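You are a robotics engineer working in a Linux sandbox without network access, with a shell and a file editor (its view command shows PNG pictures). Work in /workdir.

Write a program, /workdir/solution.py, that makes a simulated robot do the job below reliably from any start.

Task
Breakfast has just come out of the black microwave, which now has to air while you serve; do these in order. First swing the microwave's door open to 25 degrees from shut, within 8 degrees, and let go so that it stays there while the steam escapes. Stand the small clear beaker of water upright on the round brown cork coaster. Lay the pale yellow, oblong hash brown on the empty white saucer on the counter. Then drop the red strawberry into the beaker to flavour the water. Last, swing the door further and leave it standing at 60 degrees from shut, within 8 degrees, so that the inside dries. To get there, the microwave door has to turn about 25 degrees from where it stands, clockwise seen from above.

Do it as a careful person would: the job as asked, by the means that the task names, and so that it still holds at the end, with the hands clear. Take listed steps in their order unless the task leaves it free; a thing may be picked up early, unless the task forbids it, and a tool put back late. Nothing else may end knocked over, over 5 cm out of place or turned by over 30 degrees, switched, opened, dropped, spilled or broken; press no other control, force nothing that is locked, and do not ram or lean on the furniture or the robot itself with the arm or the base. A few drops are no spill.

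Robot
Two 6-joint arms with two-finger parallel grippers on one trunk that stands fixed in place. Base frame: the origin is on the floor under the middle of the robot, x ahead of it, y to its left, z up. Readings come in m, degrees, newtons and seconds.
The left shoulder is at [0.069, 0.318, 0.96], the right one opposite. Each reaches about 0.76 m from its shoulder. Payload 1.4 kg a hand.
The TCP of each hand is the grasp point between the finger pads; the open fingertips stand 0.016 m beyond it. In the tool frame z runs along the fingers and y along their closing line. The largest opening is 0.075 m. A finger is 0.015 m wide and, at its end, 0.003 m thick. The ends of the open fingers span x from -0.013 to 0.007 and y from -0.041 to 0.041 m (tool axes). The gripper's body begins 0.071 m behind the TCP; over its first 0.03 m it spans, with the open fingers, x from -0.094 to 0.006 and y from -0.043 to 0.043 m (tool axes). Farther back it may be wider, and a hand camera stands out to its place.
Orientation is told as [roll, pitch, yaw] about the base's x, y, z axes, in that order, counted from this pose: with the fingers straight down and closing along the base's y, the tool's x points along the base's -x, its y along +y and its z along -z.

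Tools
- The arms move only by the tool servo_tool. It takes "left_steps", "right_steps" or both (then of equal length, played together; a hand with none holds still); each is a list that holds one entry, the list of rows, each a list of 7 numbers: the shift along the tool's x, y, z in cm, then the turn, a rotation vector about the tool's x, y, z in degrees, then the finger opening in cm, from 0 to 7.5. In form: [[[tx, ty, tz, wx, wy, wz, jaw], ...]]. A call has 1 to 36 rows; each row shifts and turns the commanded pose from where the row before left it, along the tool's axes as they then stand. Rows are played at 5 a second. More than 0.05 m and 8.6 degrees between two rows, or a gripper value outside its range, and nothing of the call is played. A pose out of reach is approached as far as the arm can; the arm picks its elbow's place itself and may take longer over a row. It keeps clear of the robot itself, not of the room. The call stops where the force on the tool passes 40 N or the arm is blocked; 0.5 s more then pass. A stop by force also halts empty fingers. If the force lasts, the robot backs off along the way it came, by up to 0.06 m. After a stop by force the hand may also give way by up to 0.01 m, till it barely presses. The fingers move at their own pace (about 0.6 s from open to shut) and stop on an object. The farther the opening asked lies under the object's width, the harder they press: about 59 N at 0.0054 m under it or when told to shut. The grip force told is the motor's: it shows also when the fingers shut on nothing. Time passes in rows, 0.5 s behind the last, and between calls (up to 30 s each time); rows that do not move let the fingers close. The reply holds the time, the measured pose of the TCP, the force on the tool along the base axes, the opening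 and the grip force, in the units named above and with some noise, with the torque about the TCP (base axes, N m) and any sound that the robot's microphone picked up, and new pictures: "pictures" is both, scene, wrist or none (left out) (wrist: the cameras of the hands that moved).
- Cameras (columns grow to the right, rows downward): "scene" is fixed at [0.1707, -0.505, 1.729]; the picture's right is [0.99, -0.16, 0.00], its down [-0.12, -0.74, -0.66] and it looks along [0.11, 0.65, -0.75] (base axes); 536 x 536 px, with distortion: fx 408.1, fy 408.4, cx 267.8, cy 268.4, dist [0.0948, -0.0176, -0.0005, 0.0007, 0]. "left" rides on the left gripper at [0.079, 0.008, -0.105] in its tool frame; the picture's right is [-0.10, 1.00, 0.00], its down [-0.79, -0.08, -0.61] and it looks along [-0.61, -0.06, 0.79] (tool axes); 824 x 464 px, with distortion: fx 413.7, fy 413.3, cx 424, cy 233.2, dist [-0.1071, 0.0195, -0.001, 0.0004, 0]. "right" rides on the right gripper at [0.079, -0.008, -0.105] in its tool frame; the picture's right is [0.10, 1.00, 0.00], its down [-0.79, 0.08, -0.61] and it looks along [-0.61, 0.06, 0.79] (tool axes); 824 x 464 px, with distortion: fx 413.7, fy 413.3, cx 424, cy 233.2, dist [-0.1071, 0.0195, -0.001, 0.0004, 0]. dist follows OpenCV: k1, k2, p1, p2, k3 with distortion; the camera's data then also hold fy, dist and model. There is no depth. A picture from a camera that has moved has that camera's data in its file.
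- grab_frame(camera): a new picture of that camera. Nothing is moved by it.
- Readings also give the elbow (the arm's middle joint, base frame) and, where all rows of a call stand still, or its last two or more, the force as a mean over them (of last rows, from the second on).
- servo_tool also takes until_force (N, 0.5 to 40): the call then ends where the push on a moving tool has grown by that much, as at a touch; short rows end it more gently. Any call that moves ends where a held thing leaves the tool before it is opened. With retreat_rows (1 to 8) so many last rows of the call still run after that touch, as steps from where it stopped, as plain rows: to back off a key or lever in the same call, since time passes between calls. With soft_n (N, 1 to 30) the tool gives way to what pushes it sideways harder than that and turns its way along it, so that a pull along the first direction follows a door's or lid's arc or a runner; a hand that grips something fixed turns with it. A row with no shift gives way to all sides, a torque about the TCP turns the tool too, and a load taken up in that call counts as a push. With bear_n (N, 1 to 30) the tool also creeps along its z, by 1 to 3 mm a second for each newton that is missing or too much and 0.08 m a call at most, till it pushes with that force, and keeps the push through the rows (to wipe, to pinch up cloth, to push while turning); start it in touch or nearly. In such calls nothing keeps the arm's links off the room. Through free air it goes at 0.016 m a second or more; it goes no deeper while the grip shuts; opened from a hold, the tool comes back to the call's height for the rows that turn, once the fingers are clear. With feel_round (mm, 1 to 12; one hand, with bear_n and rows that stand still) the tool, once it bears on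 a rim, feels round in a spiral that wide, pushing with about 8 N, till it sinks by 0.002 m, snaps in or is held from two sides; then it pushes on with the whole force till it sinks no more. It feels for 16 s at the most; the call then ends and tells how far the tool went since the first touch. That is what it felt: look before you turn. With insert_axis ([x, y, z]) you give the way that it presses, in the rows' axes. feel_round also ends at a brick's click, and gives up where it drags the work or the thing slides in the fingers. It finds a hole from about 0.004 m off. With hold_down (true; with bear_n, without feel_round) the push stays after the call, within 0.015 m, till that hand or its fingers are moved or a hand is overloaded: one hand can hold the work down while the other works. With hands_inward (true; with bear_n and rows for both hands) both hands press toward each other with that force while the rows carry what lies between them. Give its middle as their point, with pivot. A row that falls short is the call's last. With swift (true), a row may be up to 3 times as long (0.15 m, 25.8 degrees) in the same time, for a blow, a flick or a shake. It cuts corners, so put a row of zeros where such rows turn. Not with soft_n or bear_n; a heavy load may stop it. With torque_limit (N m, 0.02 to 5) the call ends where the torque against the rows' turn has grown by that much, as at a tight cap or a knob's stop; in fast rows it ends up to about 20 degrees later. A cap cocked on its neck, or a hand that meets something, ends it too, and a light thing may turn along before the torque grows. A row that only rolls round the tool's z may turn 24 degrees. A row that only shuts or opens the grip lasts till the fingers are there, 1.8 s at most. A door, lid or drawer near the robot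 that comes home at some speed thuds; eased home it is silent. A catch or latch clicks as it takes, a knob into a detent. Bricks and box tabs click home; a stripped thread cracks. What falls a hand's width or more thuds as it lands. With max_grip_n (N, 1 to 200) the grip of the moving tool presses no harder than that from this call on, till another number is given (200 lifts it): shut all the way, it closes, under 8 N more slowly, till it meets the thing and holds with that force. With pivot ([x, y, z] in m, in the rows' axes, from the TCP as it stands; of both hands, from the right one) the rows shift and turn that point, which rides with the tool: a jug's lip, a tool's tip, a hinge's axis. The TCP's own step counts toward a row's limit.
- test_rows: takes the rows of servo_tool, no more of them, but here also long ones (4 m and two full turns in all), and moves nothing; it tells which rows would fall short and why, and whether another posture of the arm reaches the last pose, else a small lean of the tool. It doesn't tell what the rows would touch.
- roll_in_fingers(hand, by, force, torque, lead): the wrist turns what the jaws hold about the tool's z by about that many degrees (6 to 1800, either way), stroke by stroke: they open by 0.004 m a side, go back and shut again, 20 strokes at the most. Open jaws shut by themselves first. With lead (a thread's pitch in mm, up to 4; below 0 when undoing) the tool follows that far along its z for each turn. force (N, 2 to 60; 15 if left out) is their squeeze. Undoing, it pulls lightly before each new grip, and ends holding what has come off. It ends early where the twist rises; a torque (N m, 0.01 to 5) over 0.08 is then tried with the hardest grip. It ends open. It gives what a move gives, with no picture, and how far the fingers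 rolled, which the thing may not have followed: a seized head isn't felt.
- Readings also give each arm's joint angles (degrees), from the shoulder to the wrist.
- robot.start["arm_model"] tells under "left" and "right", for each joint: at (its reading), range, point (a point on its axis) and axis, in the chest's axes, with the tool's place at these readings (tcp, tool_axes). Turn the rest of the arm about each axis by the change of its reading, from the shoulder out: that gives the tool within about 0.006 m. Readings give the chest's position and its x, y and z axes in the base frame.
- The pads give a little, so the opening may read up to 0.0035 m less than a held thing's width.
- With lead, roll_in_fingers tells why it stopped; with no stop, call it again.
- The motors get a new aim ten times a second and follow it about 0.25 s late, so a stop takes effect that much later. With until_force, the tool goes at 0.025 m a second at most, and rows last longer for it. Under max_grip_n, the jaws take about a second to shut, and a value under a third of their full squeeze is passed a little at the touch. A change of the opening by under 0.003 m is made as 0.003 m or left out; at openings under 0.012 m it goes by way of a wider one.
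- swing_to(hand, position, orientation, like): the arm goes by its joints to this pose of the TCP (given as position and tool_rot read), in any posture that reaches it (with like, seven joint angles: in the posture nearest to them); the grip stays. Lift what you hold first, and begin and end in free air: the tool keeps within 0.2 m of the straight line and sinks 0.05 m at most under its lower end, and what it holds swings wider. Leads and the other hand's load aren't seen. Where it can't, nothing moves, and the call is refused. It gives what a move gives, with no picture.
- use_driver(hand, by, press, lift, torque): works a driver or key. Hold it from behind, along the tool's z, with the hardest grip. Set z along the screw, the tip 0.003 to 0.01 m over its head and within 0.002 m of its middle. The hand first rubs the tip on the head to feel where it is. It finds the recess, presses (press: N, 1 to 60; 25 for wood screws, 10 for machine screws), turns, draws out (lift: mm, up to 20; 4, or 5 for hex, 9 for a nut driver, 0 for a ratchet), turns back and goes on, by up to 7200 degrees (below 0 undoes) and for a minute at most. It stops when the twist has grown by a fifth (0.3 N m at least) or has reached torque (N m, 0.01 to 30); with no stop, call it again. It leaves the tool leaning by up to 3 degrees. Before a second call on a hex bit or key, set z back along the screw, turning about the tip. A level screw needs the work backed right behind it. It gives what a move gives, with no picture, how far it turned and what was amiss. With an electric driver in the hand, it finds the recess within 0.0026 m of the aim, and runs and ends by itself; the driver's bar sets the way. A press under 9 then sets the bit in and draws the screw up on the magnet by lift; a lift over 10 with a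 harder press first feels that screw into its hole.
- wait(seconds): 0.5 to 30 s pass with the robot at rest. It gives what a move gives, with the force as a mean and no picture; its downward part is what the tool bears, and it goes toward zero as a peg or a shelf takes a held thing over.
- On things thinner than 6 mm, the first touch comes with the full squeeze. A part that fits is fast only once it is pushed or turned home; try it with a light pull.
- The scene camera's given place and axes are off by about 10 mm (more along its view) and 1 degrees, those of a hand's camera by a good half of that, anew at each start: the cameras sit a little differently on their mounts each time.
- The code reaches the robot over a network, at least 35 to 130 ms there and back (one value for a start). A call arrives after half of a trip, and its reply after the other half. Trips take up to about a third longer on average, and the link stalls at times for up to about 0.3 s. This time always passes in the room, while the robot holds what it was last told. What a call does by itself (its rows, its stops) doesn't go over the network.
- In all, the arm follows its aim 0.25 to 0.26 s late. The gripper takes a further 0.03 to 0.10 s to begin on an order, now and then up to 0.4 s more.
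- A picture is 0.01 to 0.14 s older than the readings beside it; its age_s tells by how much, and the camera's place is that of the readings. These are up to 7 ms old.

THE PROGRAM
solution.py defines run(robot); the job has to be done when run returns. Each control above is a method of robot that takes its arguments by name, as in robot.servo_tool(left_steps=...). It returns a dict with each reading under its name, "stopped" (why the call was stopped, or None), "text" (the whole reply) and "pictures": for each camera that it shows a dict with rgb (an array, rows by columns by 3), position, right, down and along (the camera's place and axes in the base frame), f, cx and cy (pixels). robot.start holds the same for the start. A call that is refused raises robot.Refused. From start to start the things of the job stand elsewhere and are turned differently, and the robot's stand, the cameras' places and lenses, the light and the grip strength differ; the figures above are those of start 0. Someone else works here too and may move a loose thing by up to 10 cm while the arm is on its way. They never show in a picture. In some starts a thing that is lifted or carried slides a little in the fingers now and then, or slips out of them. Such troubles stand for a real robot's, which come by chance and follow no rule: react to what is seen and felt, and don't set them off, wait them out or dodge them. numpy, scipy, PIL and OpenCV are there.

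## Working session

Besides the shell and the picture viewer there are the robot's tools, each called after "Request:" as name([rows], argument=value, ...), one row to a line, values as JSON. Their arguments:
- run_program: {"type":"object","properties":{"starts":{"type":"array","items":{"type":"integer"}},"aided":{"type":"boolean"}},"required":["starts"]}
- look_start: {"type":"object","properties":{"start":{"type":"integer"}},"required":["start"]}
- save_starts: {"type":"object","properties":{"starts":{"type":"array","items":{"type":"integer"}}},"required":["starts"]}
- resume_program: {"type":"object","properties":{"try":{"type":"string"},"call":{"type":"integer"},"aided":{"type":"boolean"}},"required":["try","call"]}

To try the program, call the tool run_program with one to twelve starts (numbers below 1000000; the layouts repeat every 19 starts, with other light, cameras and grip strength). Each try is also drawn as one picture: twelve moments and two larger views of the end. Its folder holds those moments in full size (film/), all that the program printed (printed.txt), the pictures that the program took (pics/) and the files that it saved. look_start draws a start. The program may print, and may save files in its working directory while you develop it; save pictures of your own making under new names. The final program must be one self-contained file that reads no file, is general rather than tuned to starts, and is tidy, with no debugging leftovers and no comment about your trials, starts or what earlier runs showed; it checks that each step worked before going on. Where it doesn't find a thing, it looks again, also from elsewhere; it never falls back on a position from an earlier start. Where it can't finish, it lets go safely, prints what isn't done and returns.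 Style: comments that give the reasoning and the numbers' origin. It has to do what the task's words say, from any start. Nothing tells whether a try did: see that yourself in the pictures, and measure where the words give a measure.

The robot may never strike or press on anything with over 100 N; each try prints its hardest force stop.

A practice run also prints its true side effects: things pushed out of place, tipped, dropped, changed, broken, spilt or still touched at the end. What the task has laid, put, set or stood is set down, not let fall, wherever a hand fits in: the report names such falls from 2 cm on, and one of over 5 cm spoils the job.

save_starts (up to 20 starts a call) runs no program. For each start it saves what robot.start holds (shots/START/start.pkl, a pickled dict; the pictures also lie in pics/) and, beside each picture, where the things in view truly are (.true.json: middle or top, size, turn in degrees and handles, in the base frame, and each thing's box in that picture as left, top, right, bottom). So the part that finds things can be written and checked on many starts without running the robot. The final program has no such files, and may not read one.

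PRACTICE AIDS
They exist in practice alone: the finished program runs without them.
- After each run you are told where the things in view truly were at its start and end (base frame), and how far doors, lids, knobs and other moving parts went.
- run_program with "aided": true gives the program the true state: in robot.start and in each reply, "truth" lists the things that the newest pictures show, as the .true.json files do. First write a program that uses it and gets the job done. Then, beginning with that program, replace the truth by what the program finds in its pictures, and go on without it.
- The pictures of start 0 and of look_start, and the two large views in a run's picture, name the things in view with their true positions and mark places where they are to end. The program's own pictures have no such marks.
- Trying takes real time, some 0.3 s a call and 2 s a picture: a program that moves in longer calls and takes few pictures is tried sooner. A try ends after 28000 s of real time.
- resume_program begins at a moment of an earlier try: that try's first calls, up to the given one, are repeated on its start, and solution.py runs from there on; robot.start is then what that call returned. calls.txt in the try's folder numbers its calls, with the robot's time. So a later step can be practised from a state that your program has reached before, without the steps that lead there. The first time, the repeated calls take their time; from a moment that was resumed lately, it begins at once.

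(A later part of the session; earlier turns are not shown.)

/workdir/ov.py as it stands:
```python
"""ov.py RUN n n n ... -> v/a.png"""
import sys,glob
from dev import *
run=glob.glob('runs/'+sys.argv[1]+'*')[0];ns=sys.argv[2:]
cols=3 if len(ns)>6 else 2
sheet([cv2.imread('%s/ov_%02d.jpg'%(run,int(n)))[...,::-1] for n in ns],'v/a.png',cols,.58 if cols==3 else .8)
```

```bash
cd /workdir; ls; wc -l src/*.py; grep -v '^ #' runs/008_start6/log.txt | cut -c1-260 | head -80
```

```text
build.py
chk.py
col.py
dbg.py
dev.py
ed.py
err.py
err2.py
err3.py
exp
fake.py
fing.py
fric.py
fric2.py
ov.py
pics
pose.py
poses.pkl
prog.py
runs
shape.py
shapes.pkl
shots
snap.py
solution.py
src
start0
summ.py
t_b.py
t_cl.py
t_fit.py
t_map.py
t_prof.py
t_rep.py
t_sc.py
v
   191 src/a_geom.py
   402 src/b_vision.py
   319 src/c_map.py
   169 src/d_room.py
   249 src/e_hand.py
   579 src/f_job.py
    80 src/z_dev.py
  1989 total
LOOK 1 l lev 0.8478 door 0.0 coas v0.8 s0.98 f1.0 x3[10, -3]| sauc v1.0 s1.00 f0.5 x2[4, -1]| hash v1.0 s0.83 f0.8 x0[10, -2]| stra v1.0 s0.91 f0.9 x0[11, -2]| hand v0.9 s1.00 f0.9 x0| micr v0.5 s0.97 f0.9 x2| LOST ['beaker'] 
LOOK 2 l lev 0.8467 door 0.0 coas v1.0 s1.00 f1.0 x2[8, -5]| sauc v0.9 s1.00 f0.5 x1[1, -2]| hash v0.4 s1.00 f0.8 x0[7, -3]| stra v1.0 s0.86 f0.8 x0[9, -3]| LOST ['beaker'] 
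LOOK 3 l lev 0.8469 door 0.0 coas v0.8 s1.00 f1.0 x4[3, -4]| sauc v1.0 s0.95 f0.5 x2[-2, -3]| hash v0.9 s1.00 f0.8 x1[3, -4]| LOST ['beaker'] 
LOOK 4 l lev 0.8473 door 0.0 coas v1.0 s1.00 f1.0 x1[2, -4]| hash v0.8 s1.00 f1.0 x0[1, -4]| stra v1.0 s0.98 f0.9 x0[1, -3]| beak v1.0 s0.78 f0.5 x0[6, -6]|  
LOOK 5 r lev 0.8488 door 0.0 coas v0.8 s1.00 f1.0 x3[1, 0]| sauc v1.0 s0.92 f0.8 x4[-3, -2]| hash v0.5 s1.00 f0.8 x1[1, -2]| stra v0.5 s1.00 f0.8 x4[0, -2]| beak v1.0 s0.89 f0.5 x5[3, -1]| hand v0.8 s1.00 f0.8 x1| micr v0.2 s1.00 f0.8 x2|  
LOOK 6 r lev 0.8494 door 0.0 coas v1.0 s1.00 f1.0 x1[0, 0]| sauc v0.9 s1.00 f0.8 x3[-3, -2]| hash v0.9 s0.98 f0.9 x0[0, -1]| stra v1.0 s0.95 f0.9 x3[-1, 0]| beak v1.0 s0.84 f0.5 x2[3, -1]| micr v0.5 s0.76 f0.9 x2|  
LOOK 7 r lev 0.8493 door 0.0 coas v1.0 s1.00 f1.0 x0[1, 0]| sauc v1.0 s0.95 f0.9 x2[-3, -2]| hash v0.8 s1.00 f0.9 x0[1, -1]| stra v1.0 s0.92 f0.9 x1[0, 1]| beak v0.7 s0.80 f0.5 x0[4, 0]|  
>> pull_door 
LOOK 8 l lev 0.8493 door 0.0   
!! pull_door the door's handle is not in front of the hand
>> pull_door 
LOOK 9 l lev 0.8493 door 0.0   
!! pull_door the door's handle is not in front of the hand
>> pull_door 
LOOK 10 l lev 0.8493 door 0.0   
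!! pull_door the door's handle is not in front of the hand
>> pull_door 
LOOK 11 l lev 0.8493 door 0.0   
!! pull_door the door's handle is not in front of the hand
>> pull_door 
LOOK 12 l lev 0.8493 door 0.0   
!! pull_door the door's handle is not in front of the hand
>> pull_door 
LOOK 13 l lev 0.8493 door 0.0   
!! pull_door the door's handle is not in front of the hand
END 156s
```

```bash
cd /workdir; cat src/f_job.py
```

```text
# ---------------------------------------------------------------------------------- job

@dataclass
class Grip:
    """How a thing is taken and where it goes."""
    pinch: tuple  # the point of the tool that comes to lie over the thing's origin,
    height: float  # this high, or as much higher as keeps the fingertips off the counter
    width: float  # the opening on the thing
    opening: float  # the opening on the way to it
    release: float  # and to let it go
    force: float
    hover: float  # from this far back the fingertips pass over it
    onto: Shape  # what it is put on or in
    rest: float  # the height of its foot over the counter when it is let go
    tips: float  # the least height of the fingertips over that
    above: float  # how much higher it arrives, to clear the rim of its goal
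    # The holds to choose from, the best of each first: the hand's heading from the thing's,
    # a skew added to that, tilt, lean, and a shift along the thing.
    turns: tuple
    skews: tuple
    tilts: tuple
    leans: tuple = (0,)
    shifts: tuple = (0,)


TIP_CLEARANCE = 0.003  # of the fingertips over the counter: twice the error left after looking
GRIPS = {
    # Held well above its centre of mass, the beaker hangs upright by itself.
    BEAKER: Grip(pinch=(0, 0, 0), height=0.056, width=0.059, opening=WIDE_OPEN, release=WIDE_OPEN, force=15, hover=0.075,
                 onto=COASTER, rest=COASTER.height, tips=0, above=0.02,
                 turns=tuple(range(0, 360, 12)), skews=(0,), tilts=(30, 20, 10, 40, 48)),
    # Soft food keeps a dent from 7 N on. Both are taken across, where they are widest.
    HASH_BROWN: Grip(pinch=(0, 0, 0.010), height=0.008, width=0.054, opening=0.068, release=0.063, force=3.0, hover=0.036,
                     onto=SAUCER, rest=IN_SAUCER, tips=0, above=0.025,
                     turns=(0, 180), skews=(0, 8, -8, 16, -16),
                     tilts=(10, 0, 5, 15, 20, 25, 30, 38, 46, -5, -10, -20),
                     leans=(0, 6, -6), shifts=(0, 0.01, -0.01)),
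    # Fingertips that open inside the beaker would wedge in it, so they stay above its rim.
    STRAWBERRY: Grip(pinch=(-0.002, 0, 0.006), height=0.0155, width=0.032, opening=0.055, release=0.041, force=3.0,
                     hover=0.045, onto=BEAKER, rest=COASTER.height + BEAKER.height, tips=0.011, above=0.016,
                     turns=(0, 180), skews=(0, 12, -12, 24, -24, 36, -36),
                     tilts=(10, 0, 20, 30, 40, 48, -10), leans=(0, 10, -10, 18, -18)),
}

# Poses (x, y, z, heading, tilt) in front of the counter and 0.2 m above it. From the first
# ones the cameras see the whole worktop and the microwave; at the others an arm waits.
SURVEY = {"left": ((0.25, 0.36, 1.05, 15, 30), (0.25, 0.32, 1.04, 0, 16),
                   (0.28, 0.20, 1.05, -10, 14), (0.28, 0.05, 1.05, -30, 16)),
          "right": ((0.28, -0.15, 1.05, 20, 14), (0.28, 0.0, 1.05, 30, 20), (0.28, -0.02, 1.04, 0, 22))}
PARKING = {"left": ((0.24, 0.31, 1.04, 0, 18), (0.24, 0.25, 1.05, -15, 18)),
           "right": ((0.24, -0.26, 1.04, 10, 18), (0.24, -0.21, 1.05, 20, 18))}
HANDLE_OPENING, HANDLE_FORCE = 0.042, 40  # the catch may take up to 40 N
# From this height the fingers clear the beaker, wherever it may have been put.
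SEARCH_HEIGHT = 0.125
ATTEMPTS = 6


def listed(poses):
    return [(np.array(pose[:3]), hand_axes(*pose[3:])) for pose in poses]


def tips_above(pose, opening, height):
    """The tool poses, raised if need be to keep the fingertips at this height."""
    corners = block([-0.005, -opening / 2, 0.016], [0.007, opening / 2, 0.016])
    lowest = pose[0][..., 2] + (pose[1][..., 2, :] @ corners.T).min(axis=-1)
    return pose[0] + np.multiply.outer(np.maximum(height - lowest, 0), UP), pose[1]


def cheapest(cost, count):
    """Indices of the count lowest finite costs."""
    order = np.argsort(cost)[:count]
    return order[np.isfinite(cost[order])]


class Job:
    def __init__(self, robot):
        self.world = Map()
        self.room = Room(self.world)
        self.left, self.right = self.hands = [Hand(robot, name, self.room) for name in ("left", "right")]
        self.left.other, self.right.other = self.right, self.left

    # -------------------------------------------------------------------------- looking

    def look(self, hand, shot=None):
        """Takes a picture and updates the map and the pose of what the hand holds."""
        read, picture, gap = shot or hand.photograph()
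        view = self.world.open_view(hand.side, read, hand.mount, picture, gap)
        if hand.load:
            self.check_load(hand, view)
        self.world.take_in(view)
        if self.room.clutter and not hand.load and len(view.sightings) > 1:
            self.room.clutter.carve(view)
        return view

    def survey(self):
        """Finds the cameras' mounts, the things, the microwave and the clutter."""
        for hand in self.hands:
            hand.set_jaw(WIDE_OPEN)
            hand.move(raised(hand.pose, max(0.97 - hand.pose[0][2], 0)), step=TRAVEL)
        self.park(self.right)
        views = []
        for hand in self.hands:
            shots = []
            for pose in listed(SURVEY[hand.name]):
                hand.travel([pose])
                shots.append(hand.photograph())
            for pose in listed(PARKING[hand.name]) + listed(SURVEY[hand.name]):
                if hand.find_mount(shots):
                    break
                hand.travel([(pose[0] + [0.04, 0, 0], pose[1])])  # more counter behind the tips
                shots.append(hand.photograph())
            views += [self.look(hand, shot) for shot in shots]
            self.park(hand)
        # The early pictures carve the clutter with what is known of the arms' errors by now.
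        self.room.clutter = Clutter(self.world)
        state = self.world.state.copy()
        for slots in self.world.arm_slots.values():
            state[slots[-6:]] = 0
        for view in views:
            view.camera = view.camera_at(state)
            self.room.clutter.carve(view)
        return True

    def park(self, hand):
        spots = listed(PARKING[hand.name])
        if min(way_length(hand.pose, spot) for spot in spots) > 0.03:
            hand.travel(spots)

    def nearest_hand(self, point):
        return min(self.hands, key=lambda hand: norm((hand.pose[0] - point)[:2]) - 0.5 * hand.side * point[1])

    def viewpoints(self, hand, point, tilts):
        """Reachable poses, the best first, that point the fingers at the point from afar."""
        heading, tilt, distance = grid(range(-100, 101, 20), tilts, (0.13, 0.16, 0.2))
        axes = hand_axes(heading, tilt)
        position = point - distance[:, None] * axes[..., 2]
        cost = hand.strain(position, axes) + 3 * way_length(hand.pose, (position, axes))
        return [(position[index], axes[index]) for index in cheapest(cost, 60)]

    def inspect(self, hand, point, found, tilts=(5, 20, 35), views=3):
        """Looks at the point from different sides till found(view) holds."""
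        self.park(hand.other)
        poses = self.viewpoints(hand, point, tilts)
        for _ in range(views):
            if not poses:
                break
            taken = poses[hand.travel(poses[:6])]
            if found(self.look(hand)):
                return True
            poses = [pose for pose in poses if norm(turn_between(pose[1], taken[1])) > 0.55]
        return False

    def find(self, thing):
        """Makes sure that the map holds the thing, searching the worktop if it doesn't."""
        if thing.known or thing.held:
            return
        for hand in self.hands:
            hand.rise(SEARCH_HEIGHT)
        last = self.world.place(thing.shape)
        if last[:2].any() and self.inspect(self.nearest_hand(last), last, lambda view: thing.known):
            return
        for hand in self.hands:
            self.park(hand.other)
            for shift in (0, 0.05):
                for position, axes in listed(SURVEY[hand.name]):
                    try:
                        hand.travel([(position + [shift, 0, 0], axes)])
                    except Trouble:
                        continue
                    self.look(hand)
                    if thing.known:
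                        return
        raise Trouble(f"the {thing.name} is nowhere to be seen")

    # ------------------------------------------------------------------------- the door

    def handle_poses(self, angle, aside, tilt, height):
        """Tool poses on the handle; aside is 0 when facing the door, 90 from its free edge."""
        hinge, _ = self.world.pose(OVEN)
        heading = self.world.heading(self.world.oven) - angle
        position = hinge + about_z(heading) @ HANDLE_AT + np.multiply.outer(height, UP)
        return position, hand_axes(heading + aside, tilt)

    def door_plans(self, hand, target):
        """Ways to hold the handle from the door's angle to the target, the best first."""
        aside, slide, tilt, height = grid(range(-20, 111, 10), range(-30, 31, 15),
                                          (55, 65, 75, 85), (0.14, 0.17, 0.195))
        # The round bar lets the hand slide about it, but the less the better.
        cost = (slide / 30) ** 2 + ((tilt - 80) / 40) ** 2
        start = self.world.door_angle
        if start < 5:  # the catch is pulled open best from straight in front
            cost += (aside / 50) ** 2
        for share, back in ((0, 0), (1, 0), (0.5, 0), (0, 0.06), (1, 0.05)):
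            live = np.isfinite(cost)
            angle = start + share * (target - start)
            poses = self.handle_poses(np.full(live.sum(), angle), (aside + share * slide)[live],
                                      tilt[live], height[live])
            cost[live] += 0.4 * hand.strain(*backed_off(poses, back), gap=HANDLE_OPENING,
                                            without=[HANDLE], door_angles=angle)
        return [(aside[i], slide[i], tilt[i], height[i]) for i in cheapest(cost, 8)]

    def see_door(self, hand):
        oven = self.world.oven
        self.find(oven)
        if not oven.fresh:
            position, axes = self.world.pose(HANDLE)
            if not self.inspect(hand, position + axes @ HANDLE_AT + 0.14 * UP,
                                lambda view: oven.fresh, tilts=(45, 60, 75)):
                self.world.doubt_door(self.world.door_angle, 15)
                raise Trouble("the door's handle is not where it should be")

    def pull_door(self, hand, target):
        world = self.world
        plans = self.door_plans(hand, target)
        if not plans:  # no one hold lasts all the way; the next attempt goes on from half way
            target = (world.door_angle + target) / 2
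            plans = self.door_plans(hand, target)
        self.park(hand.other)
        hand.set_jaw(WIDE_OPEN)
        aside, slide, tilt, height = plans[hand.travel(
            [backed_off(self.handle_poses(world.door_angle, plan[0], *plan[2:]), 0.06) for plan in plans])]
        self.look(hand)
        if not world.oven.fresh:
            raise Trouble("the door's handle is not in front of the hand")
        hand.set_jaw(HANDLE_OPENING)
        start = world.door_angle
        on_handle = self.handle_poses(start, aside, tilt, height)
        hand.move(backed_off(on_handle, 0.025))
        hand.settle(0.002)
        try:
            hand.move(on_handle, until_force=TOUCH_FORCE)
            hand.set_jaw(0, max_grip_n=HANDLE_FORCE)
            if not 0.008 < hand.gap < 0.02:
                raise Trouble("the fingers missed the door's handle")
            shares = np.linspace(0, 1, int(abs(target - start) / 1.2) + 3)
            shares = 0.5 - 0.5 * np.cos(np.pi * shares)
            arc = self.handle_poses(start + shares * (target - start), aside + shares * slide,
                                    np.full(len(shares), tilt), np.full(len(shares), height))
            hand.play(*world.read_pose(hand.side, *arc))
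        finally:
            # The door stands where the hand is now, unless the bar slipped out on the way.
            hinge, axes = world.pose(OVEN)
            reach = (hand.pose[0] - hinge) @ axes
            angle = np.degrees(np.arctan2(-reach[0], -reach[1]) - np.arctan2(-HANDLE_AT[0], -HANDLE_AT[1]))
            world.doubt_door(max(angle, 0), 2 if hand.gap > 0.008 else 15)
            hand.set_jaw(HANDLE_OPENING)
            hand.move(backed_off(hand.pose, 0.05))
            hand.set_jaw(WIDE_OPEN)
        self.look(hand)

    def swing_door(self, target):
        """One attempt; True once the door is seen to stand within 4 of the 8 degrees allowed."""
        hand = self.left
        self.find(self.world.oven)
        if abs(self.world.door_angle - target) > 4:
            self.pull_door(hand, target)
        self.see_door(hand)
        return abs(self.world.door_angle - target) <= 4

    # ------------------------------------------------------------------ the loose things

    def grasp_poses(self, shape, turns, skews, tilts, leans, shifts):
        grip = GRIPS[shape]
        place, turned = self.world.pose(shape)
        axes = hand_axes(heading_of(turned) + turns + skews, tilts, leans)
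        position = place + np.multiply.outer(shifts, turned[:, 0]) + grip.height * UP - axes @ grip.pinch
        return tips_above((position, axes), grip.opening, place[2] + TIP_CLEARANCE)

    def load_after(self, shape, plan, pose):
        """How the thing lies in fingers that shut at the pose: centred and square to them."""
        turns, _, tilts, _, _ = plan
        position = (self.world.place(shape) - pose[0]) @ pose[1] * [1, 0, 1]
        return shape, position, hand_axes(turns, tilts).T

    def goal_of(self, shape):
        """Where the thing's foot is to be when it is let go."""
        grip = GRIPS[shape]
        return self.world.place(grip.onto) * [1, 1, 0] + (self.world.level + grip.rest) * UP

    @staticmethod
    def release_poses(load, goal, turns, pitches):
        """Tool poses that have the load level and centred at the goal, turned and pitched."""
        shape, position, axes = load
        middle = (shape.points.min(axis=0) + shape.points.max(axis=0)) / 2
        tool = about_z(turns) @ axes.T @ about_y(pitches)
        pose = goal + middle[2] * UP - tool @ (position + axes @ middle), tool
        return tips_above(pose, GRIPS[shape].release, goal[2] + GRIPS[shape].tips)

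    def release_plans(self, hand, load, goal, now):
        """Turns, pitches and their costs for letting the load go; now: the tool's axes."""
        shape = load[0]
        grip = GRIPS[shape]
        rolled = shape is STRAWBERRY and goal[2] > self.world.level + 0.03  # it may drop in any way up
        swing, pitches = grid(range(-140, 141, 10), (0, -15, 15, -30, 30) if rolled else (0,))
        turns = heading_of(now @ load[2]) + swing
        poses = self.release_poses(load, goal, turns, pitches)
        cost = 0.5 * (swing / 60) ** 2 + 0.3 * (pitches / 15) ** 2
        around = dict(gap=grip.release, without=[shape, *self.under(goal)])
        cost += hand.strain(*poses, load=load_spheres(*load), **around)
        for pose in (raised(poses, grip.above), backed_off(poses, grip.hover)):
            cost += 0.3 * hand.strain(*pose, load=np.zeros((0, 4)), **around)
        return turns, pitches, cost

    def grasp_plans(self, shape):
        """Pairs of a hand and a hold that allows a good release too, the best first."""
        grip, plans = GRIPS[shape], []
        holds = np.array(grid(grip.turns, grip.skews, grip.tilts, grip.leans, grip.shifts))
        _, skews, tilts, leans, shifts = holds
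        poses = self.grasp_poses(shape, *holds)
        around = dict(gap=grip.opening, without=[shape, *self.under(self.world.place(shape))])
        for hand in self.hands:
            # The farthest skew, lean and shift each cost about as much as 0.015 less clearance.
            cost = ((tilts - grip.tilts[0]) / 30) ** 2 + 4 * ramp(-hand.side * self.world.place(shape)[1], 0, 0.4)
            for values, weight in ((skews, 16 if shape is HASH_BROWN else 2.5), (leans, 1.5), (shifts, 1.0)):
                cost += weight * (values / max(abs(values).max(), 1e-9)) ** 2
            for weight, pose in ((1, poses), (0.3, raised(poses, 0.02)), (0.3, backed_off(poses, grip.hover))):
                live = np.isfinite(cost)
                cost[live] += weight * hand.strain(pose[0][live], pose[1][live], **around)
            for index in cheapest(cost, 30):
                pose = poses[0][index], poses[1][index]
                load = self.load_after(shape, holds[:, index], pose)
                total = cost[index] + self.release_plans(hand, load, self.goal_of(shape), pose[1])[2].min()
                if np.isfinite(total):
                    plans.append((total, hand, holds[:, index]))
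        return [plan[1:] for plan in sorted(plans, key=lambda plan: plan[0])]

    def under(self, point):
        """The things that the point lies on or in."""
        return [thing.shape for thing in self.world.standing()
                if point[2] > self.world.level + 0.002
                and norm((point - self.world.place(thing.shape))[:2]) < thing.shape.radius]

    def pick_up(self, shape):
        """Takes the thing and returns the hand; looks twice on the way, for it may be moved."""
        world, grip, thing = self.world, GRIPS[shape], self.world.things[shape]
        for hand in self.hands:  # the plans count on the idle arm being out of the way
            if hand.pose[0][1] * hand.side < 0.2:
                self.park(hand)
        plans = self.grasp_plans(shape)
        if not plans:  # more pictures carve away more of what seems to be in the way
            self.inspect(self.nearest_hand(world.place(shape)), world.place(shape), lambda view: False)
            raise Trouble(f"no hand can take the {shape.name}")
        hand = plans[0][0]
        plans = [hold for taker, hold in plans if taker is hand][:6]
        self.park(hand.other)

        plan = plans[hand.travel([backed_off(self.grasp_poses(shape, *plan), grip.hover) for plan in plans])]
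        hand.set_jaw(grip.opening)
        planned = grasp = self.grasp_poses(shape, *plan)
        try:
            for back, allowed in ((grip.hover / 2, 0.012), (0, 0.005), (0, 0.004)):
                self.look(hand)
                if not (thing.fresh if allowed > 0.004 else thing.known):
                    raise Trouble(f"the {shape.name} is not in front of the hand")
                planned, grasp = grasp, self.grasp_poses(shape, *plan)
                if norm(grasp[0] - planned[0]) > allowed or norm(turn_between(grasp[1], planned[1])) > 0.2:
                    raise Trouble(f"the {shape.name} has been moved")
                goal = backed_off(grasp, back)
                hand.move(goal, until_force=TOUCH_FORCE)
                hand.settle()
            load = self.load_after(shape, plan, hand.pose)
            hand.set_jaw(0, max_grip_n=grip.force)
            if not grip.width - 0.009 < hand.gap < grip.width + 0.012:
                raise Trouble(f"the fingers did not close on the {shape.name}")
        except Trouble:
            hand.set_jaw(grip.opening)
            depth = (planned[0] - hand.pose[0]) @ hand.pose[1][:, 2]
            hand.move(backed_off(hand.pose, max(grip.hover - depth, 0)))
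            hand.set_jaw(WIDE_OPEN)
            raise
        hand.load = load
        thing.held = True
        return hand

    def check_load(self, hand, view):
        """Measures how the load lies in the fingers, and hides it from the map."""
        shape, position, axes = hand.load
        tcp, tool = hand.pose
        # It can slide along the pads and swing about the closing line. Water stays level.
        swing, start = (0.01, np.eye(3)) if shape is BEAKER else (0.15, tool @ axes)
        # The berry's small outline says little about its distance, so it may only sink.
        spread = np.array([0.0007 if shape is STRAWBERRY else 0.004, 0.001, 0.005, 0.01, swing, swing])
        forward = np.cross(tool[:, 1], UP) / norm(tool[:2, 1])
        frame = np.stack([forward, tool[:, 1], np.cross(forward, tool[:, 1])], axis=-1)
        fits = [Sighting(view, shape, tcp + tool @ position, start, spread, frame=frame, reach=reach,
                         by_colour=shape is not BEAKER) for reach in (10, 24)]
        view.held = best = max(fits, key=lambda sighting: sighting.merit)
        if best.convincing(0.25, 0.55):
            hand.load = shape, (best.position - tcp) @ tool, axes if shape is BEAKER else tool.T @ best.axes
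        outline = view.cover(shape.points @ (tool @ hand.load[2]).T + tcp + tool @ hand.load[1])
        view.free = view.free * (1 - cv2.dilate(outline, np.ones((7, 7))))

    def holds(self, hand):
        return hand.gap > GRIPS[hand.load[0]].width - 0.012

    def look_with_load(self, hand):
        if self.holds(hand):
            self.look(hand)
        if not self.holds(hand):
            raise Trouble(f"the {hand.load[0].name} slipped out of the fingers")

    def unload(self, hand, spread):
        """Enters the load in the map where it is now, or under there."""
        shape, position, axes = hand.load
        tcp, tool = hand.pose
        thing, place = self.world.things[shape], tcp + tool @ position
        self.world.put(thing, place, heading_of(tool @ axes), spread)
        thing.lift, thing.fresh, hand.load = self.world.lift_at(shape, place), False, None

    def let_go(self, hand, release):
        """Lowers the load to the release pose, opens and draws back."""
        grip = GRIPS[hand.load[0]]
        hand.move(raised(release, 0.008))
        hand.settle()
        # 3 mm too low, which the soft joints take up, so that it rests before it is let go.
        hand.move(raised(release, -0.003), step=0.004)
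        self.unload(hand, 0.008)
        hand.set_jaw(grip.release)
        hand.sag = np.zeros(6)
        hand.move(backed_off(release, grip.hover))
        hand.set_jaw(WIDE_OPEN)
        if hand.gap < WIDE_OPEN - 0.005:  # the fingers are wedged in the beaker: put it back
            hand.move(raised(release, -0.003), step=0.004)
            hand.set_jaw(0.015)
            hand.move(raised(release, grip.hover))
            hand.set_jaw(WIDE_OPEN)

    def carry(self, hand, goal):
        """Brings the load over the goal, and returns its turn and pitch there."""
        turns, pitches, cost = self.release_plans(hand, hand.load, goal, hand.pose[1])
        plans = [(turns[index], pitches[index]) for index in cheapest(cost, 6)]
        above = GRIPS[hand.load[0]].above
        plan = plans[hand.travel([raised(self.release_poses(hand.load, goal, *plan), above)
                                  for plan in plans])]
        hand.settle(0.003)
        self.look_with_load(hand)
        return plan

    def look_around(self, hand, thing):
        """Looks for the thing past the load, which is kept level, from farther back."""
        position, axes = hand.pose
        behind = axes @ [1, 0, -1] * [1, 1, 0]  # the camera's side
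        behind /= norm(behind)
        for back, swing in ((0.05, 25), (0.05, -25), (0.11, 25), (0.11, -25)):
            turned = about_z(swing)
            goal = position + back * turned @ behind + 0.02 * UP, turned @ axes
            if np.isfinite(hand.strain(goal[0][None], goal[1][None])[0]) and hand.route(goal):
                hand.travel([goal])
                self.look_with_load(hand)
                if thing.fresh:
                    return
        raise Trouble(f"the {thing.name} is not to be seen past the {hand.load[0].name}")

    def set_down(self, hand):
        """Carries the load to its goal, makes sure that this is still there, and lets go."""
        shape = hand.load[0]
        onto = self.world.things[GRIPS[shape].onto]
        hand.move(raised(hand.pose, 0.025))
        hand.settle(0.004)
        self.look_with_load(hand)
        for _ in range(4):
            if not onto.known:
                self.look_around(hand, onto)
            plan = self.carry(hand, self.goal_of(shape))
            release = self.release_poses(hand.load, self.goal_of(shape), *plan)
            if not onto.fresh:
                self.look_around(hand, onto)
            elif norm((release[0] - hand.pose[0])[:2]) < 0.012 and release[0][2] < hand.pose[0][2] - 0.008:
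                return self.let_go(hand, release)
        raise Trouble(f"the {onto.name} is not under the hand")

    def put_aside(self, hand, origin):
        """Sets the load down where it was taken from or, if that is no longer free, nearby."""
        world, shape = self.world, hand.load[0]
        x, y = grid(np.arange(0.34, 0.5, 0.02), np.arange(-0.2, 0.3, 0.02))
        spots = np.stack([x, y, world.level + 0 * x], axis=-1)
        spots = spots[self.room.distance(spots + 0.003 * UP, [], world.door_angle)[0] > shape.radius + 0.02]
        for spot in [origin, *spots[np.argsort(norm(spots - origin))[:6]]]:
            try:
                plan = self.carry(hand, spot)
                return self.let_go(hand, self.release_poses(hand.load, spot, *plan))
            except Trouble:
                if not hand.load or not self.holds(hand):
                    return

    def recover(self, hand, origin):
        """After trouble with a load: empties the hand and looks where the thing is now."""
        thing = self.world.things[hand.load[0]]
        hand.set_jaw(0)  # shuts on nothing if the load is gone
        if self.holds(hand):
            self.put_aside(hand, origin)
        if hand.load and not self.holds(hand):
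            self.unload(hand, 0.02)
            hand.rise(SEARCH_HEIGHT)
            hand.set_jaw(WIDE_OPEN)
        if not hand.load:
            self.confirm(hand, thing)

    def confirm(self, hand, thing):
        """Looks at a thing that has left the fingers till it is seen, wherever that is."""
        world = self.world
        place = world.place(thing.shape)
        found = lambda view: thing.fresh
        if thing.shape is STRAWBERRY:  # it lies in the beaker, or else has to be found anew
            thing.known = False

            def found(view):
                thing.held = not thing.fresh and world.in_beaker(view)
                return thing.fresh or thing.held
        if not found(self.look(hand)) and not self.inspect(hand, place, found):
            thing.known = False

    def at_goal(self, shape):
        world, thing = self.world, self.world.things[shape]
        if shape is STRAWBERRY:
            return thing.held
        # The beaker's foot is wholly on the coaster up to 0.021 from the middle.
        return thing.known and norm((world.place(shape) - self.goal_of(shape))[:2]) < 0.018

    def serve(self, shape):
        """One attempt; True once the thing is seen at its goal."""
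        for thing in self.world.things.values():
            self.find(thing)
        if self.at_goal(shape):
            return True
        origin = self.world.place(shape)
        hand = self.pick_up(shape)
        try:
            self.set_down(hand)
        except Trouble:
            if hand.load:
                self.recover(hand, origin)
            raise
        self.confirm(hand, self.world.things[shape])
        return self.at_goal(shape)

    # ------------------------------------------------------------------------ the whole

    def attempt(self, step):
        for _ in range(ATTEMPTS):
            try:
                if step():
                    return True
            except Trouble as trouble:
                print("Trouble:", trouble)
                if any(hand.load for hand in self.hands):
                    return False
        return False

    def finish(self):
        """Leaves the hands open and clear of everything."""
        for hand in self.hands:
            try:
                if hand.load:  # no planned way was left, so it is lowered till it rests
                    tcp, tool = hand.pose
                    foot = (tcp + tool @ hand.load[1])[2] - self.world.level
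                    try:
                        hand.move(raised(hand.pose, -foot), step=0.004, until_force=TOUCH_FORCE)
                    finally:
                        self.unload(hand, 0.02)
                        hand.set_jaw(WIDE_OPEN)
                hand.rise(SEARCH_HEIGHT)
            except Trouble as trouble:
                print("Trouble:", trouble)


def run(robot):
    job = Job(robot)
    steps = [("the look round", job.survey),
             ("the door at 25 degrees", lambda: job.swing_door(25)),
             ("the beaker on the coaster", lambda: job.serve(BEAKER)),
             ("the hash brown on the saucer", lambda: job.serve(HASH_BROWN)),
             ("the strawberry in the beaker", lambda: job.serve(STRAWBERRY)),
             ("the door at 60 degrees", lambda: job.swing_door(60))]
    for index, (name, step) in enumerate(steps):
        if not job.attempt(step):
            print("Not done:", ", ".join(name for name, _ in steps[index:]))
            break
    job.finish()
```

```bash
cd /workdir; cat src/c_map.py; cat snap.py
```

```text
# ---------------------------------------------------------------------------------- map

# How far an outline may be shifted and turned (rad) from where it is first tried.
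SEARCH_SPREAD = np.array([0.012, 0.012, 0.004, 0.02, 0.02, 0.4])


class Thing:
    """What is known of a thing; slot indexes its x, y and heading in the filter's state."""

    def __init__(self, shape, slot):
        self.shape, self.slot, self.name = shape, slot, shape.name
        self.known = False  # whether the state holds its place
        self.held = False  # by a hand or, the strawberry, by the beaker
        self.fresh = False  # whether the newest picture showed it
        self.lift = 0.0  # of its foot above the counter


class Map:
    """Kalman filter over the counter's height, both arms' errors and the things' places."""
    # Outline points of one thing share their errors (blur, shadow, a rough model), so all of
    # them together count as this many measurements.
    POINTS_PER_OUTLINE = 8
    # A sighting that needs the state changed by over 5 standard deviations shows a moved thing.
    GATE = 25.0

    def __init__(self):
        self.state, spread = np.array([COUNTER_HEIGHT]), [0.008]

        def new_slot(spreads):
            spread.extend(spreads)
            self.state = np.append(self.state, np.zeros(len(spreads)))
            return np.arange(len(spread) - len(spreads), len(spread))

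        self.arm_slots = {side: new_slot([1.0] * (ERROR_TERMS + 6)) for side in (1, -1)}
        self.things = {shape: Thing(shape, new_slot([0, 0, 0])) for shape in LOOSE_THINGS}
        self.oven = Thing(OVEN, new_slot([0, 0, 0, 0]))  # the fourth is the door's angle
        self.covariance = np.diag(np.square(spread))
        self.looked_from = {side: (np.zeros(3), np.eye(3)) for side in (1, -1)}
        self.counter_colour = {side: np.log([170.0, 150.0, 125.0]) for side in (1, -1)}

    @property
    def level(self):
        return self.state[0]

    @property
    def door_angle(self):
        return self.state[self.oven.slot[3]]

    def heading(self, thing):
        return self.state[thing.slot[2]]

    def pose(self, shape, state=None):
        """Position and axes of a loose thing, the microwave, its door or the handle."""
        state = self.state if state is None else state
        thing = self.things.get(shape, self.oven)
        x, y, heading = state[thing.slot[:3]]
        if shape in (DOOR, HANDLE):
            heading -= state[thing.slot[3]]
        return np.array([x, y, state[0] + thing.lift]), about_z(heading)

    def place(self, shape):
        return self.pose(shape)[0]

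    def points(self, shape):
        position, axes = self.pose(shape)
        return shape.points @ axes.T + position

    def standing(self):
        """The loose things whose place on the counter is known."""
        return [thing for thing in self.things.values() if thing.known and not thing.held]

    def reset(self, slot, values, spreads):
        """Forgets what was known of these entries of the state."""
        self.state[slot] = values
        self.covariance[slot, :] = self.covariance[:, slot] = 0
        self.covariance[slot, slot] = np.square(spreads)

    def put(self, thing, position, heading, spread):
        turnable = len(thing.shape.headings) > 1
        self.reset(thing.slot, [position[0], position[1], heading * turnable],
                   [spread, spread, 30 * turnable])
        thing.known, thing.held = True, False

    def doubt_door(self, angle, spread):
        self.reset(self.oven.slot[3:], [angle], [spread])
        self.oven.fresh = False

    # ------------------------------------------------------------------ the arms' errors

    def fading(self, side, position, axes):
        """How much of the local error at the last picture still holds at these poses."""
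        then = self.looked_from[side]
        way = norm(position - then[0]) + 0.1 * norm(turn_between(then[1], axes))
        return np.exp(-0.5 * (way / LOCAL_RANGE) ** 2)

    def error_matrix(self, side, position, axes):
        position, axes = np.reshape(position, (-1, 3)), np.reshape(axes, (-1, 3, 3))
        chain = Chain(side, joints_for(side, position, axes))
        local = self.fading(side, position, axes)[:, None, None] * np.diag(LOCAL_SPREAD)
        return np.concatenate([error_terms(side, chain), local], axis=2)

    def error(self, side, position, axes):
        error = self.error_matrix(side, position, axes) @ self.state[self.arm_slots[side]]
        return error.reshape(np.shape(position)[:-1] + (6,))

    def true_pose(self, side, position, axes):
        """Where the tool is when it reads these poses."""
        error = self.error(side, position, axes)
        return position + error[..., 3:], turn(error[..., :3]) @ axes

    def read_pose(self, side, position, axes):
        """What the tool reads when it is at these poses."""
        read = position, axes
        for _ in range(3):
            error = self.error(side, *read)
            read = position - error[..., 3:], turn(-error[..., :3]) @ axes
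        return read

    # ------------------------------------------------------------------------- pictures

    def open_view(self, side, read, mount, picture, gap):
        """Prepares a picture taken at the read pose of the tool."""
        local = self.arm_slots[side][-6:]
        kept = self.fading(side, *read)
        self.state[local] *= kept
        self.covariance[local, :] *= kept
        self.covariance[:, local] *= kept
        # The small extra stands for friction and for the picture being a little old.
        self.covariance[local, local] += 1 - kept ** 2 + 0.03
        self.looked_from[side] = read
        matrix = self.error_matrix(side, *read)[0]

        def camera_at(state):
            error = matrix @ state[self.arm_slots[side]]
            axes = turn(error[:3]) @ read[1]
            return read[0] + error[3:] + axes @ mount[0], axes @ mount[1]

        view = View(picture, gap, side, camera_at)
        view.camera = camera_at(self.state)
        view.mask_hand(mount)
        x, y = grid(np.arange(0.32, 0.48, 0.006), np.arange(-0.25, 0.75, 0.006))
        counter = np.stack([x, y, self.level + 0 * x], axis=-1)
        for thing in self.standing():
            counter = counter[norm((counter - self.place(thing.shape))[:, :2])
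                              > thing.shape.radius + 0.01]
        self.counter_colour[side] = view.take_colours(counter, self.counter_colour[side])
        return view

    def absorb(self, sighting):
        """Iterated Kalman update with an outline; returns False if it fails the gate."""
        view, shape = sighting.view, sighting.shape
        thing = self.things.get(shape, self.oven)
        used = np.concatenate([[0], self.arm_slots[view.side], thing.slot])
        noise = sighting.tolerance ** 2 * max(len(sighting.local) / self.POINTS_PER_OUTLINE, 1)

        def residuals(state):
            return sighting.residuals(*self.pose(shape, state), view.camera_at(state))

        state = self.state
        for _ in range(3):
            now = residuals(state)
            slopes = np.zeros((len(now), len(state)))
            for index, nudged in zip(used, state + 1e-5 * np.eye(len(state))[used]):
                slopes[:, index] = (residuals(nudged) - now) / 1e-5
            cross = self.covariance @ slopes.T
            expected = slopes @ cross + noise * np.eye(len(now))
            weights = np.linalg.solve(expected, slopes @ (state - self.state) - now)
            state = self.state + cross @ weights
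        sighting.surprise = weights @ slopes @ cross @ weights
        if sighting.surprise > self.GATE:
            return False
        self.state = state
        self.covariance = self.covariance - cross @ np.linalg.solve(expected, cross.T)
        self.covariance = (self.covariance + self.covariance.T) / 2
        view.camera = view.camera_at(state)
        view.sightings.append(sighting)
        return True

    def hidden(self, view, shape):
        """Mask of the known things that stand before this one; flat dishes hide nothing."""
        def distance(other):
            return norm(self.place(other) + other.height * UP - view.camera[0])

        mask = np.zeros(view.free.shape, np.uint8)
        if shape in self.things:
            for other in self.standing():
                if other.shape not in (shape, *DISHES) and (
                        not self.things[shape].known or distance(other.shape) < distance(shape)
                        or (shape in DISHES and other.lift > 0)):
                    mask |= view.cover(self.points(other.shape))
        return cv2.dilate(mask, np.ones((5, 5)))

    def sight(self, view, shape, position, headings, by_colour=True):
        """The best outline near the position, of those begun at the given headings."""
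        spread = SEARCH_SPREAD * [1, 1, 1, 1, 1, len(shape.headings) > 1]
        hidden = self.hidden(view, shape)
        sightings = [Sighting(view, shape, position, about_z(heading), spread, hidden, by_colour=by_colour)
                     for heading in headings]
        return max(sightings, key=lambda sighting: sighting.merit)

    def follow(self, view, thing):
        """Finds a known thing where it is expected, or marks it as lost if it plainly isn't."""
        shape = thing.shape
        sighting = self.sight(view, shape, self.place(shape), [self.heading(thing)])
        if shape is STRAWBERRY and sighting.convincing(0.8, 0.4):
            # Seen end on, the berry is round, and its heading may have been mistaken.
            other = self.sight(view, shape, sighting.position, shape.headings)
            turned = norm(turn_between(other.axes, self.pose(shape)[1])) > 0.5
            if turned and other.merit > sighting.merit + 0.06:
                self.put(thing, self.place(shape), heading_of(other.axes), 0.006)
                sighting = other
        thing.fresh = sighting.convincing(0.35, 0.6) and self.absorb(sighting)
        # The berry is red in any shade, and so small that clutter has edges to fit it.
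        if not thing.fresh and sighting.visible >= 0.35 and shape is not STRAWBERRY:
            shaded = self.sight(view, shape, self.place(shape), [self.heading(thing)], by_colour=False)
            thing.fresh = shaded.convincing(0.35, 0.6) and self.absorb(shaded)
        return sighting

    def discover(self, view, thing, support):
        """Searches the whole picture for a thing that is new, lost or not where it was."""
        shape = thing.shape
        sightings = [self.sight(view, shape, place + self.lift_at(shape, place) * UP, shape.headings)
                     for place in likely_places(view, shape, self.level) if view.steepness(place) > 24]
        sightings = [sighting for sighting in sightings if sighting.convincing(0.7, support)]
        if not sightings:
            return
        best = max(sightings, key=lambda sighting: sighting.merit)
        if thing.known:
            # It may be where it was, and only the arm's error was larger than expected.
            same = self.sight(view, shape, best.position, [self.heading(thing)])
            if same.convincing(0.7, 0.6) and self.absorb(same):
                thing.fresh = True
                return
        before = self.state.copy(), self.covariance.copy(), thing.known, thing.lift
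        self.put(thing, best.position, heading_of(best.axes), 0.05)
        thing.lift = self.lift_at(shape, best.position)
        thing.fresh = self.absorb(best)
        if not thing.fresh:
            self.state, self.covariance, thing.known, thing.lift = before

    def lift_at(self, shape, position):
        """Height above the counter of what would carry the shape at the position."""
        for dish, reach, height in ((COASTER, COASTER.radius, COASTER.height),
                                    (SAUCER, 0.04, IN_SAUCER)):
            if shape not in DISHES and self.things[dish].known \
                    and norm((position - self.place(dish))[:2]) < reach:
                return height
        return 0.0

    def in_beaker(self, view):
        """Whether the view shows the strawberry's red in the beaker's water."""
        water = view.cover(BEAKER.seen + self.place(BEAKER)) * view.free
        red = (view.channels[1] > 0.35) & (view.channels[2] > -0.25)
        view.redness = (red * water).sum() / max(water.sum(), 1)
        return view.redness > 0.06

    def door_doubt(self):
        return np.sqrt(self.covariance[self.oven.slot[3], self.oven.slot[3]])

    def sight_handle(self, view):
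        """The handle, where it stands bright before the black door."""
        if self.oven.known:
            doubt = 3 * self.door_doubt()
            angles = self.door_angle + np.linspace(-doubt, doubt, 1 + 2 * int(doubt / 0.4))
            axes = about_z(self.heading(self.oven) - angles)
            hinges = self.place(OVEN) + np.zeros((len(axes), 3))
        else:
            # The door is shut at first and faces the robot roughly, somewhere at its left.
            feet = grid(np.arange(0.3, 0.6, 0.006), np.arange(0.3, 0.7, 0.003), [self.level])
            hinges = np.stack(feet, axis=-1) - HANDLE_AT
            axes = np.broadcast_to(np.eye(3), (len(hinges), 3, 3))
        best = likely_door(view, hinges, axes)
        return Sighting(view, HANDLE, hinges[best], axes[best], SEARCH_SPREAD * [1, 1, 1, 1, 1, 0], reach=9)

    def sight_door(self, view):
        """The dark outline of the door (while shut, of the whole box) that fits best."""
        shape = OVEN if self.door_angle < 1 else DOOR
        hinge, axes = self.pose(shape)
        count = int(2.5 * self.door_doubt() / 1.5)  # 1.5 degrees move the free edge by 0.01 m
        spread = SEARCH_SPREAD * [1, 1, 1, 0, 0, 0.08]
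        return max((Sighting(view, shape, hinge, about_z(1.5 * step) @ axes, spread, reach=16)
                    for step in range(-count, count + 1)), key=lambda sighting: sighting.merit)

    def follow_microwave(self, view):
        """Measures the door's angle by its handle and by its outline."""
        oven = self.oven
        handle = self.sight_handle(view)
        if handle.convincing(0.3 if oven.known else 0.6, 0.7):
            if not oven.known:
                self.reset(oven.slot, [*handle.position[:2], 0, 0], [0.05, 0.05, 4.0, 0.0])
            oven.fresh = self.absorb(handle)
            oven.known = oven.known or oven.fresh
        if oven.known:
            body = self.sight_door(view)
            if body.convincing(0.15 if oven.fresh else 0.25, 0.55):
                oven.fresh = (self.absorb(body) and self.door_doubt() < 1.2) or oven.fresh

    def take_in(self, view):
        """Updates the map with all that the picture shows."""
        for thing in [*self.things.values(), self.oven]:
            thing.fresh = False
            if thing.known:  # half a millimetre for what the shape's model gets wrong
                self.covariance[thing.slot[:2], thing.slot[:2]] += 0.0005 ** 2
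        loose = [thing for thing in self.things.values() if not thing.held]
        missed = []
        for thing in loose:
            # Seen more flatly than this, a dish is a sliver that fits any bright line.
            if thing.known and view.steepness(self.place(thing.shape)) > 17:
                sighting = self.follow(view, thing)
                if sighting.visible > 0.7 and sighting.filled < 0.2:
                    missed.append(thing)
        for thing in loose:
            if not thing.fresh:  # it takes more to move a thing whose place isn't seen empty
                self.discover(view, thing, 0.72 if thing in missed or not thing.known else 0.85)
        for thing in missed:
            if not thing.fresh:  # once more, now that the other things have fixed the camera
                sighting = self.follow(view, thing)
                thing.known = thing.fresh or sighting.visible <= 0.7 or sighting.filled >= 0.2
        self.follow_microwave(view)
"""restore the map before a logged look and redo the look with the present code"""
import sys,glob,types
from dev import *
from prog import *
import prog
NAME={'cork coaster':COASTER,'side saucer':SAUCER,'hash brown':HASH_BROWN,'strawberry':STRAWBERRY,'water beaker':BEAKER}
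SH={s.name:s for s in LOOSE_THINGS}
_c={}
def snaps(run):
    if run not in _c:
        _c.clear();_c[run]=pickle.load(open(glob.glob('runs/'+run+'*')[0]+'/log.pkl','rb'))
    return _c[run]
def restore(run,n):
    st,L,S=snaps(run);s=S[n-1];job=Job(types.SimpleNamespace(start=st));m=job.world
    m.state=s['state'].copy();m.covariance=s['cov'].copy();m.looked_from=dict(s['looked']);m.counter_colour=dict(s['colour'])
    for t in [*m.things.values(),m.oven]: vars(t).update(s['things'][t.name])
    h=job.left if s['side']==1 else job.right;h.mount=s['mount'];h.load=s['load'] and (SH[s['load'][0]],*s['load'][1:])
    read,pic,gap=s['shot'];pic=dict(pic);pic['rgb']=cv2.imdecode(np.frombuffer(pic['rgb'],np.uint8),1);h.read=read;h.gap=gap
    return job,h,(read,pic,gap),s['truth']
def redo(run,n):
    job,h,shot,T=restore(run,n);v=job.look(h,shot);return job,h,v,T
def g(a,k=150,o=60): return np.clip(a*k+o,0,255).astype('uint8')
def desc(v): return ' '.join('%s v%.1f s%.2f f%.1f x%.0f|'%(s.shape.name[:4],s.visible,s.support,s.filled,s.surprise) for s in v.sightings)
def dots(v,ss,im=None):
    im=np.array(v.picture['rgb']).copy() if im is None else np.dstack([im]*3)
    for s in ss:
        for part in s.shape.parts: cv2.polylines(im,[(cv2.convexHull(v.project(part@s.axes.T+s.position).astype(np.float32))*16).astype(np.int32)],True,(0,255,255),1,cv2.LINE_AA,4)
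        for e in getattr(s,'edges',[]): cv2.circle(im,tuple(int(x) for x in e*16),24,(0,255,0),-1,cv2.LINE_AA,4)
    return im
def held_err(job,h,T):
    sh,p,A=h.load;n=[k for k in NAME if NAME[k] is sh][0]
    return ((np.array(T[n]['centre'])-h.pose[0]-h.pose[1]@(p+A@(sh.points.min(0)+sh.points.max(0))/2))*1000).round()
```

```bash
cd /workdir; python ov.py 008_start6 1 8
```

```text
(no output)
```

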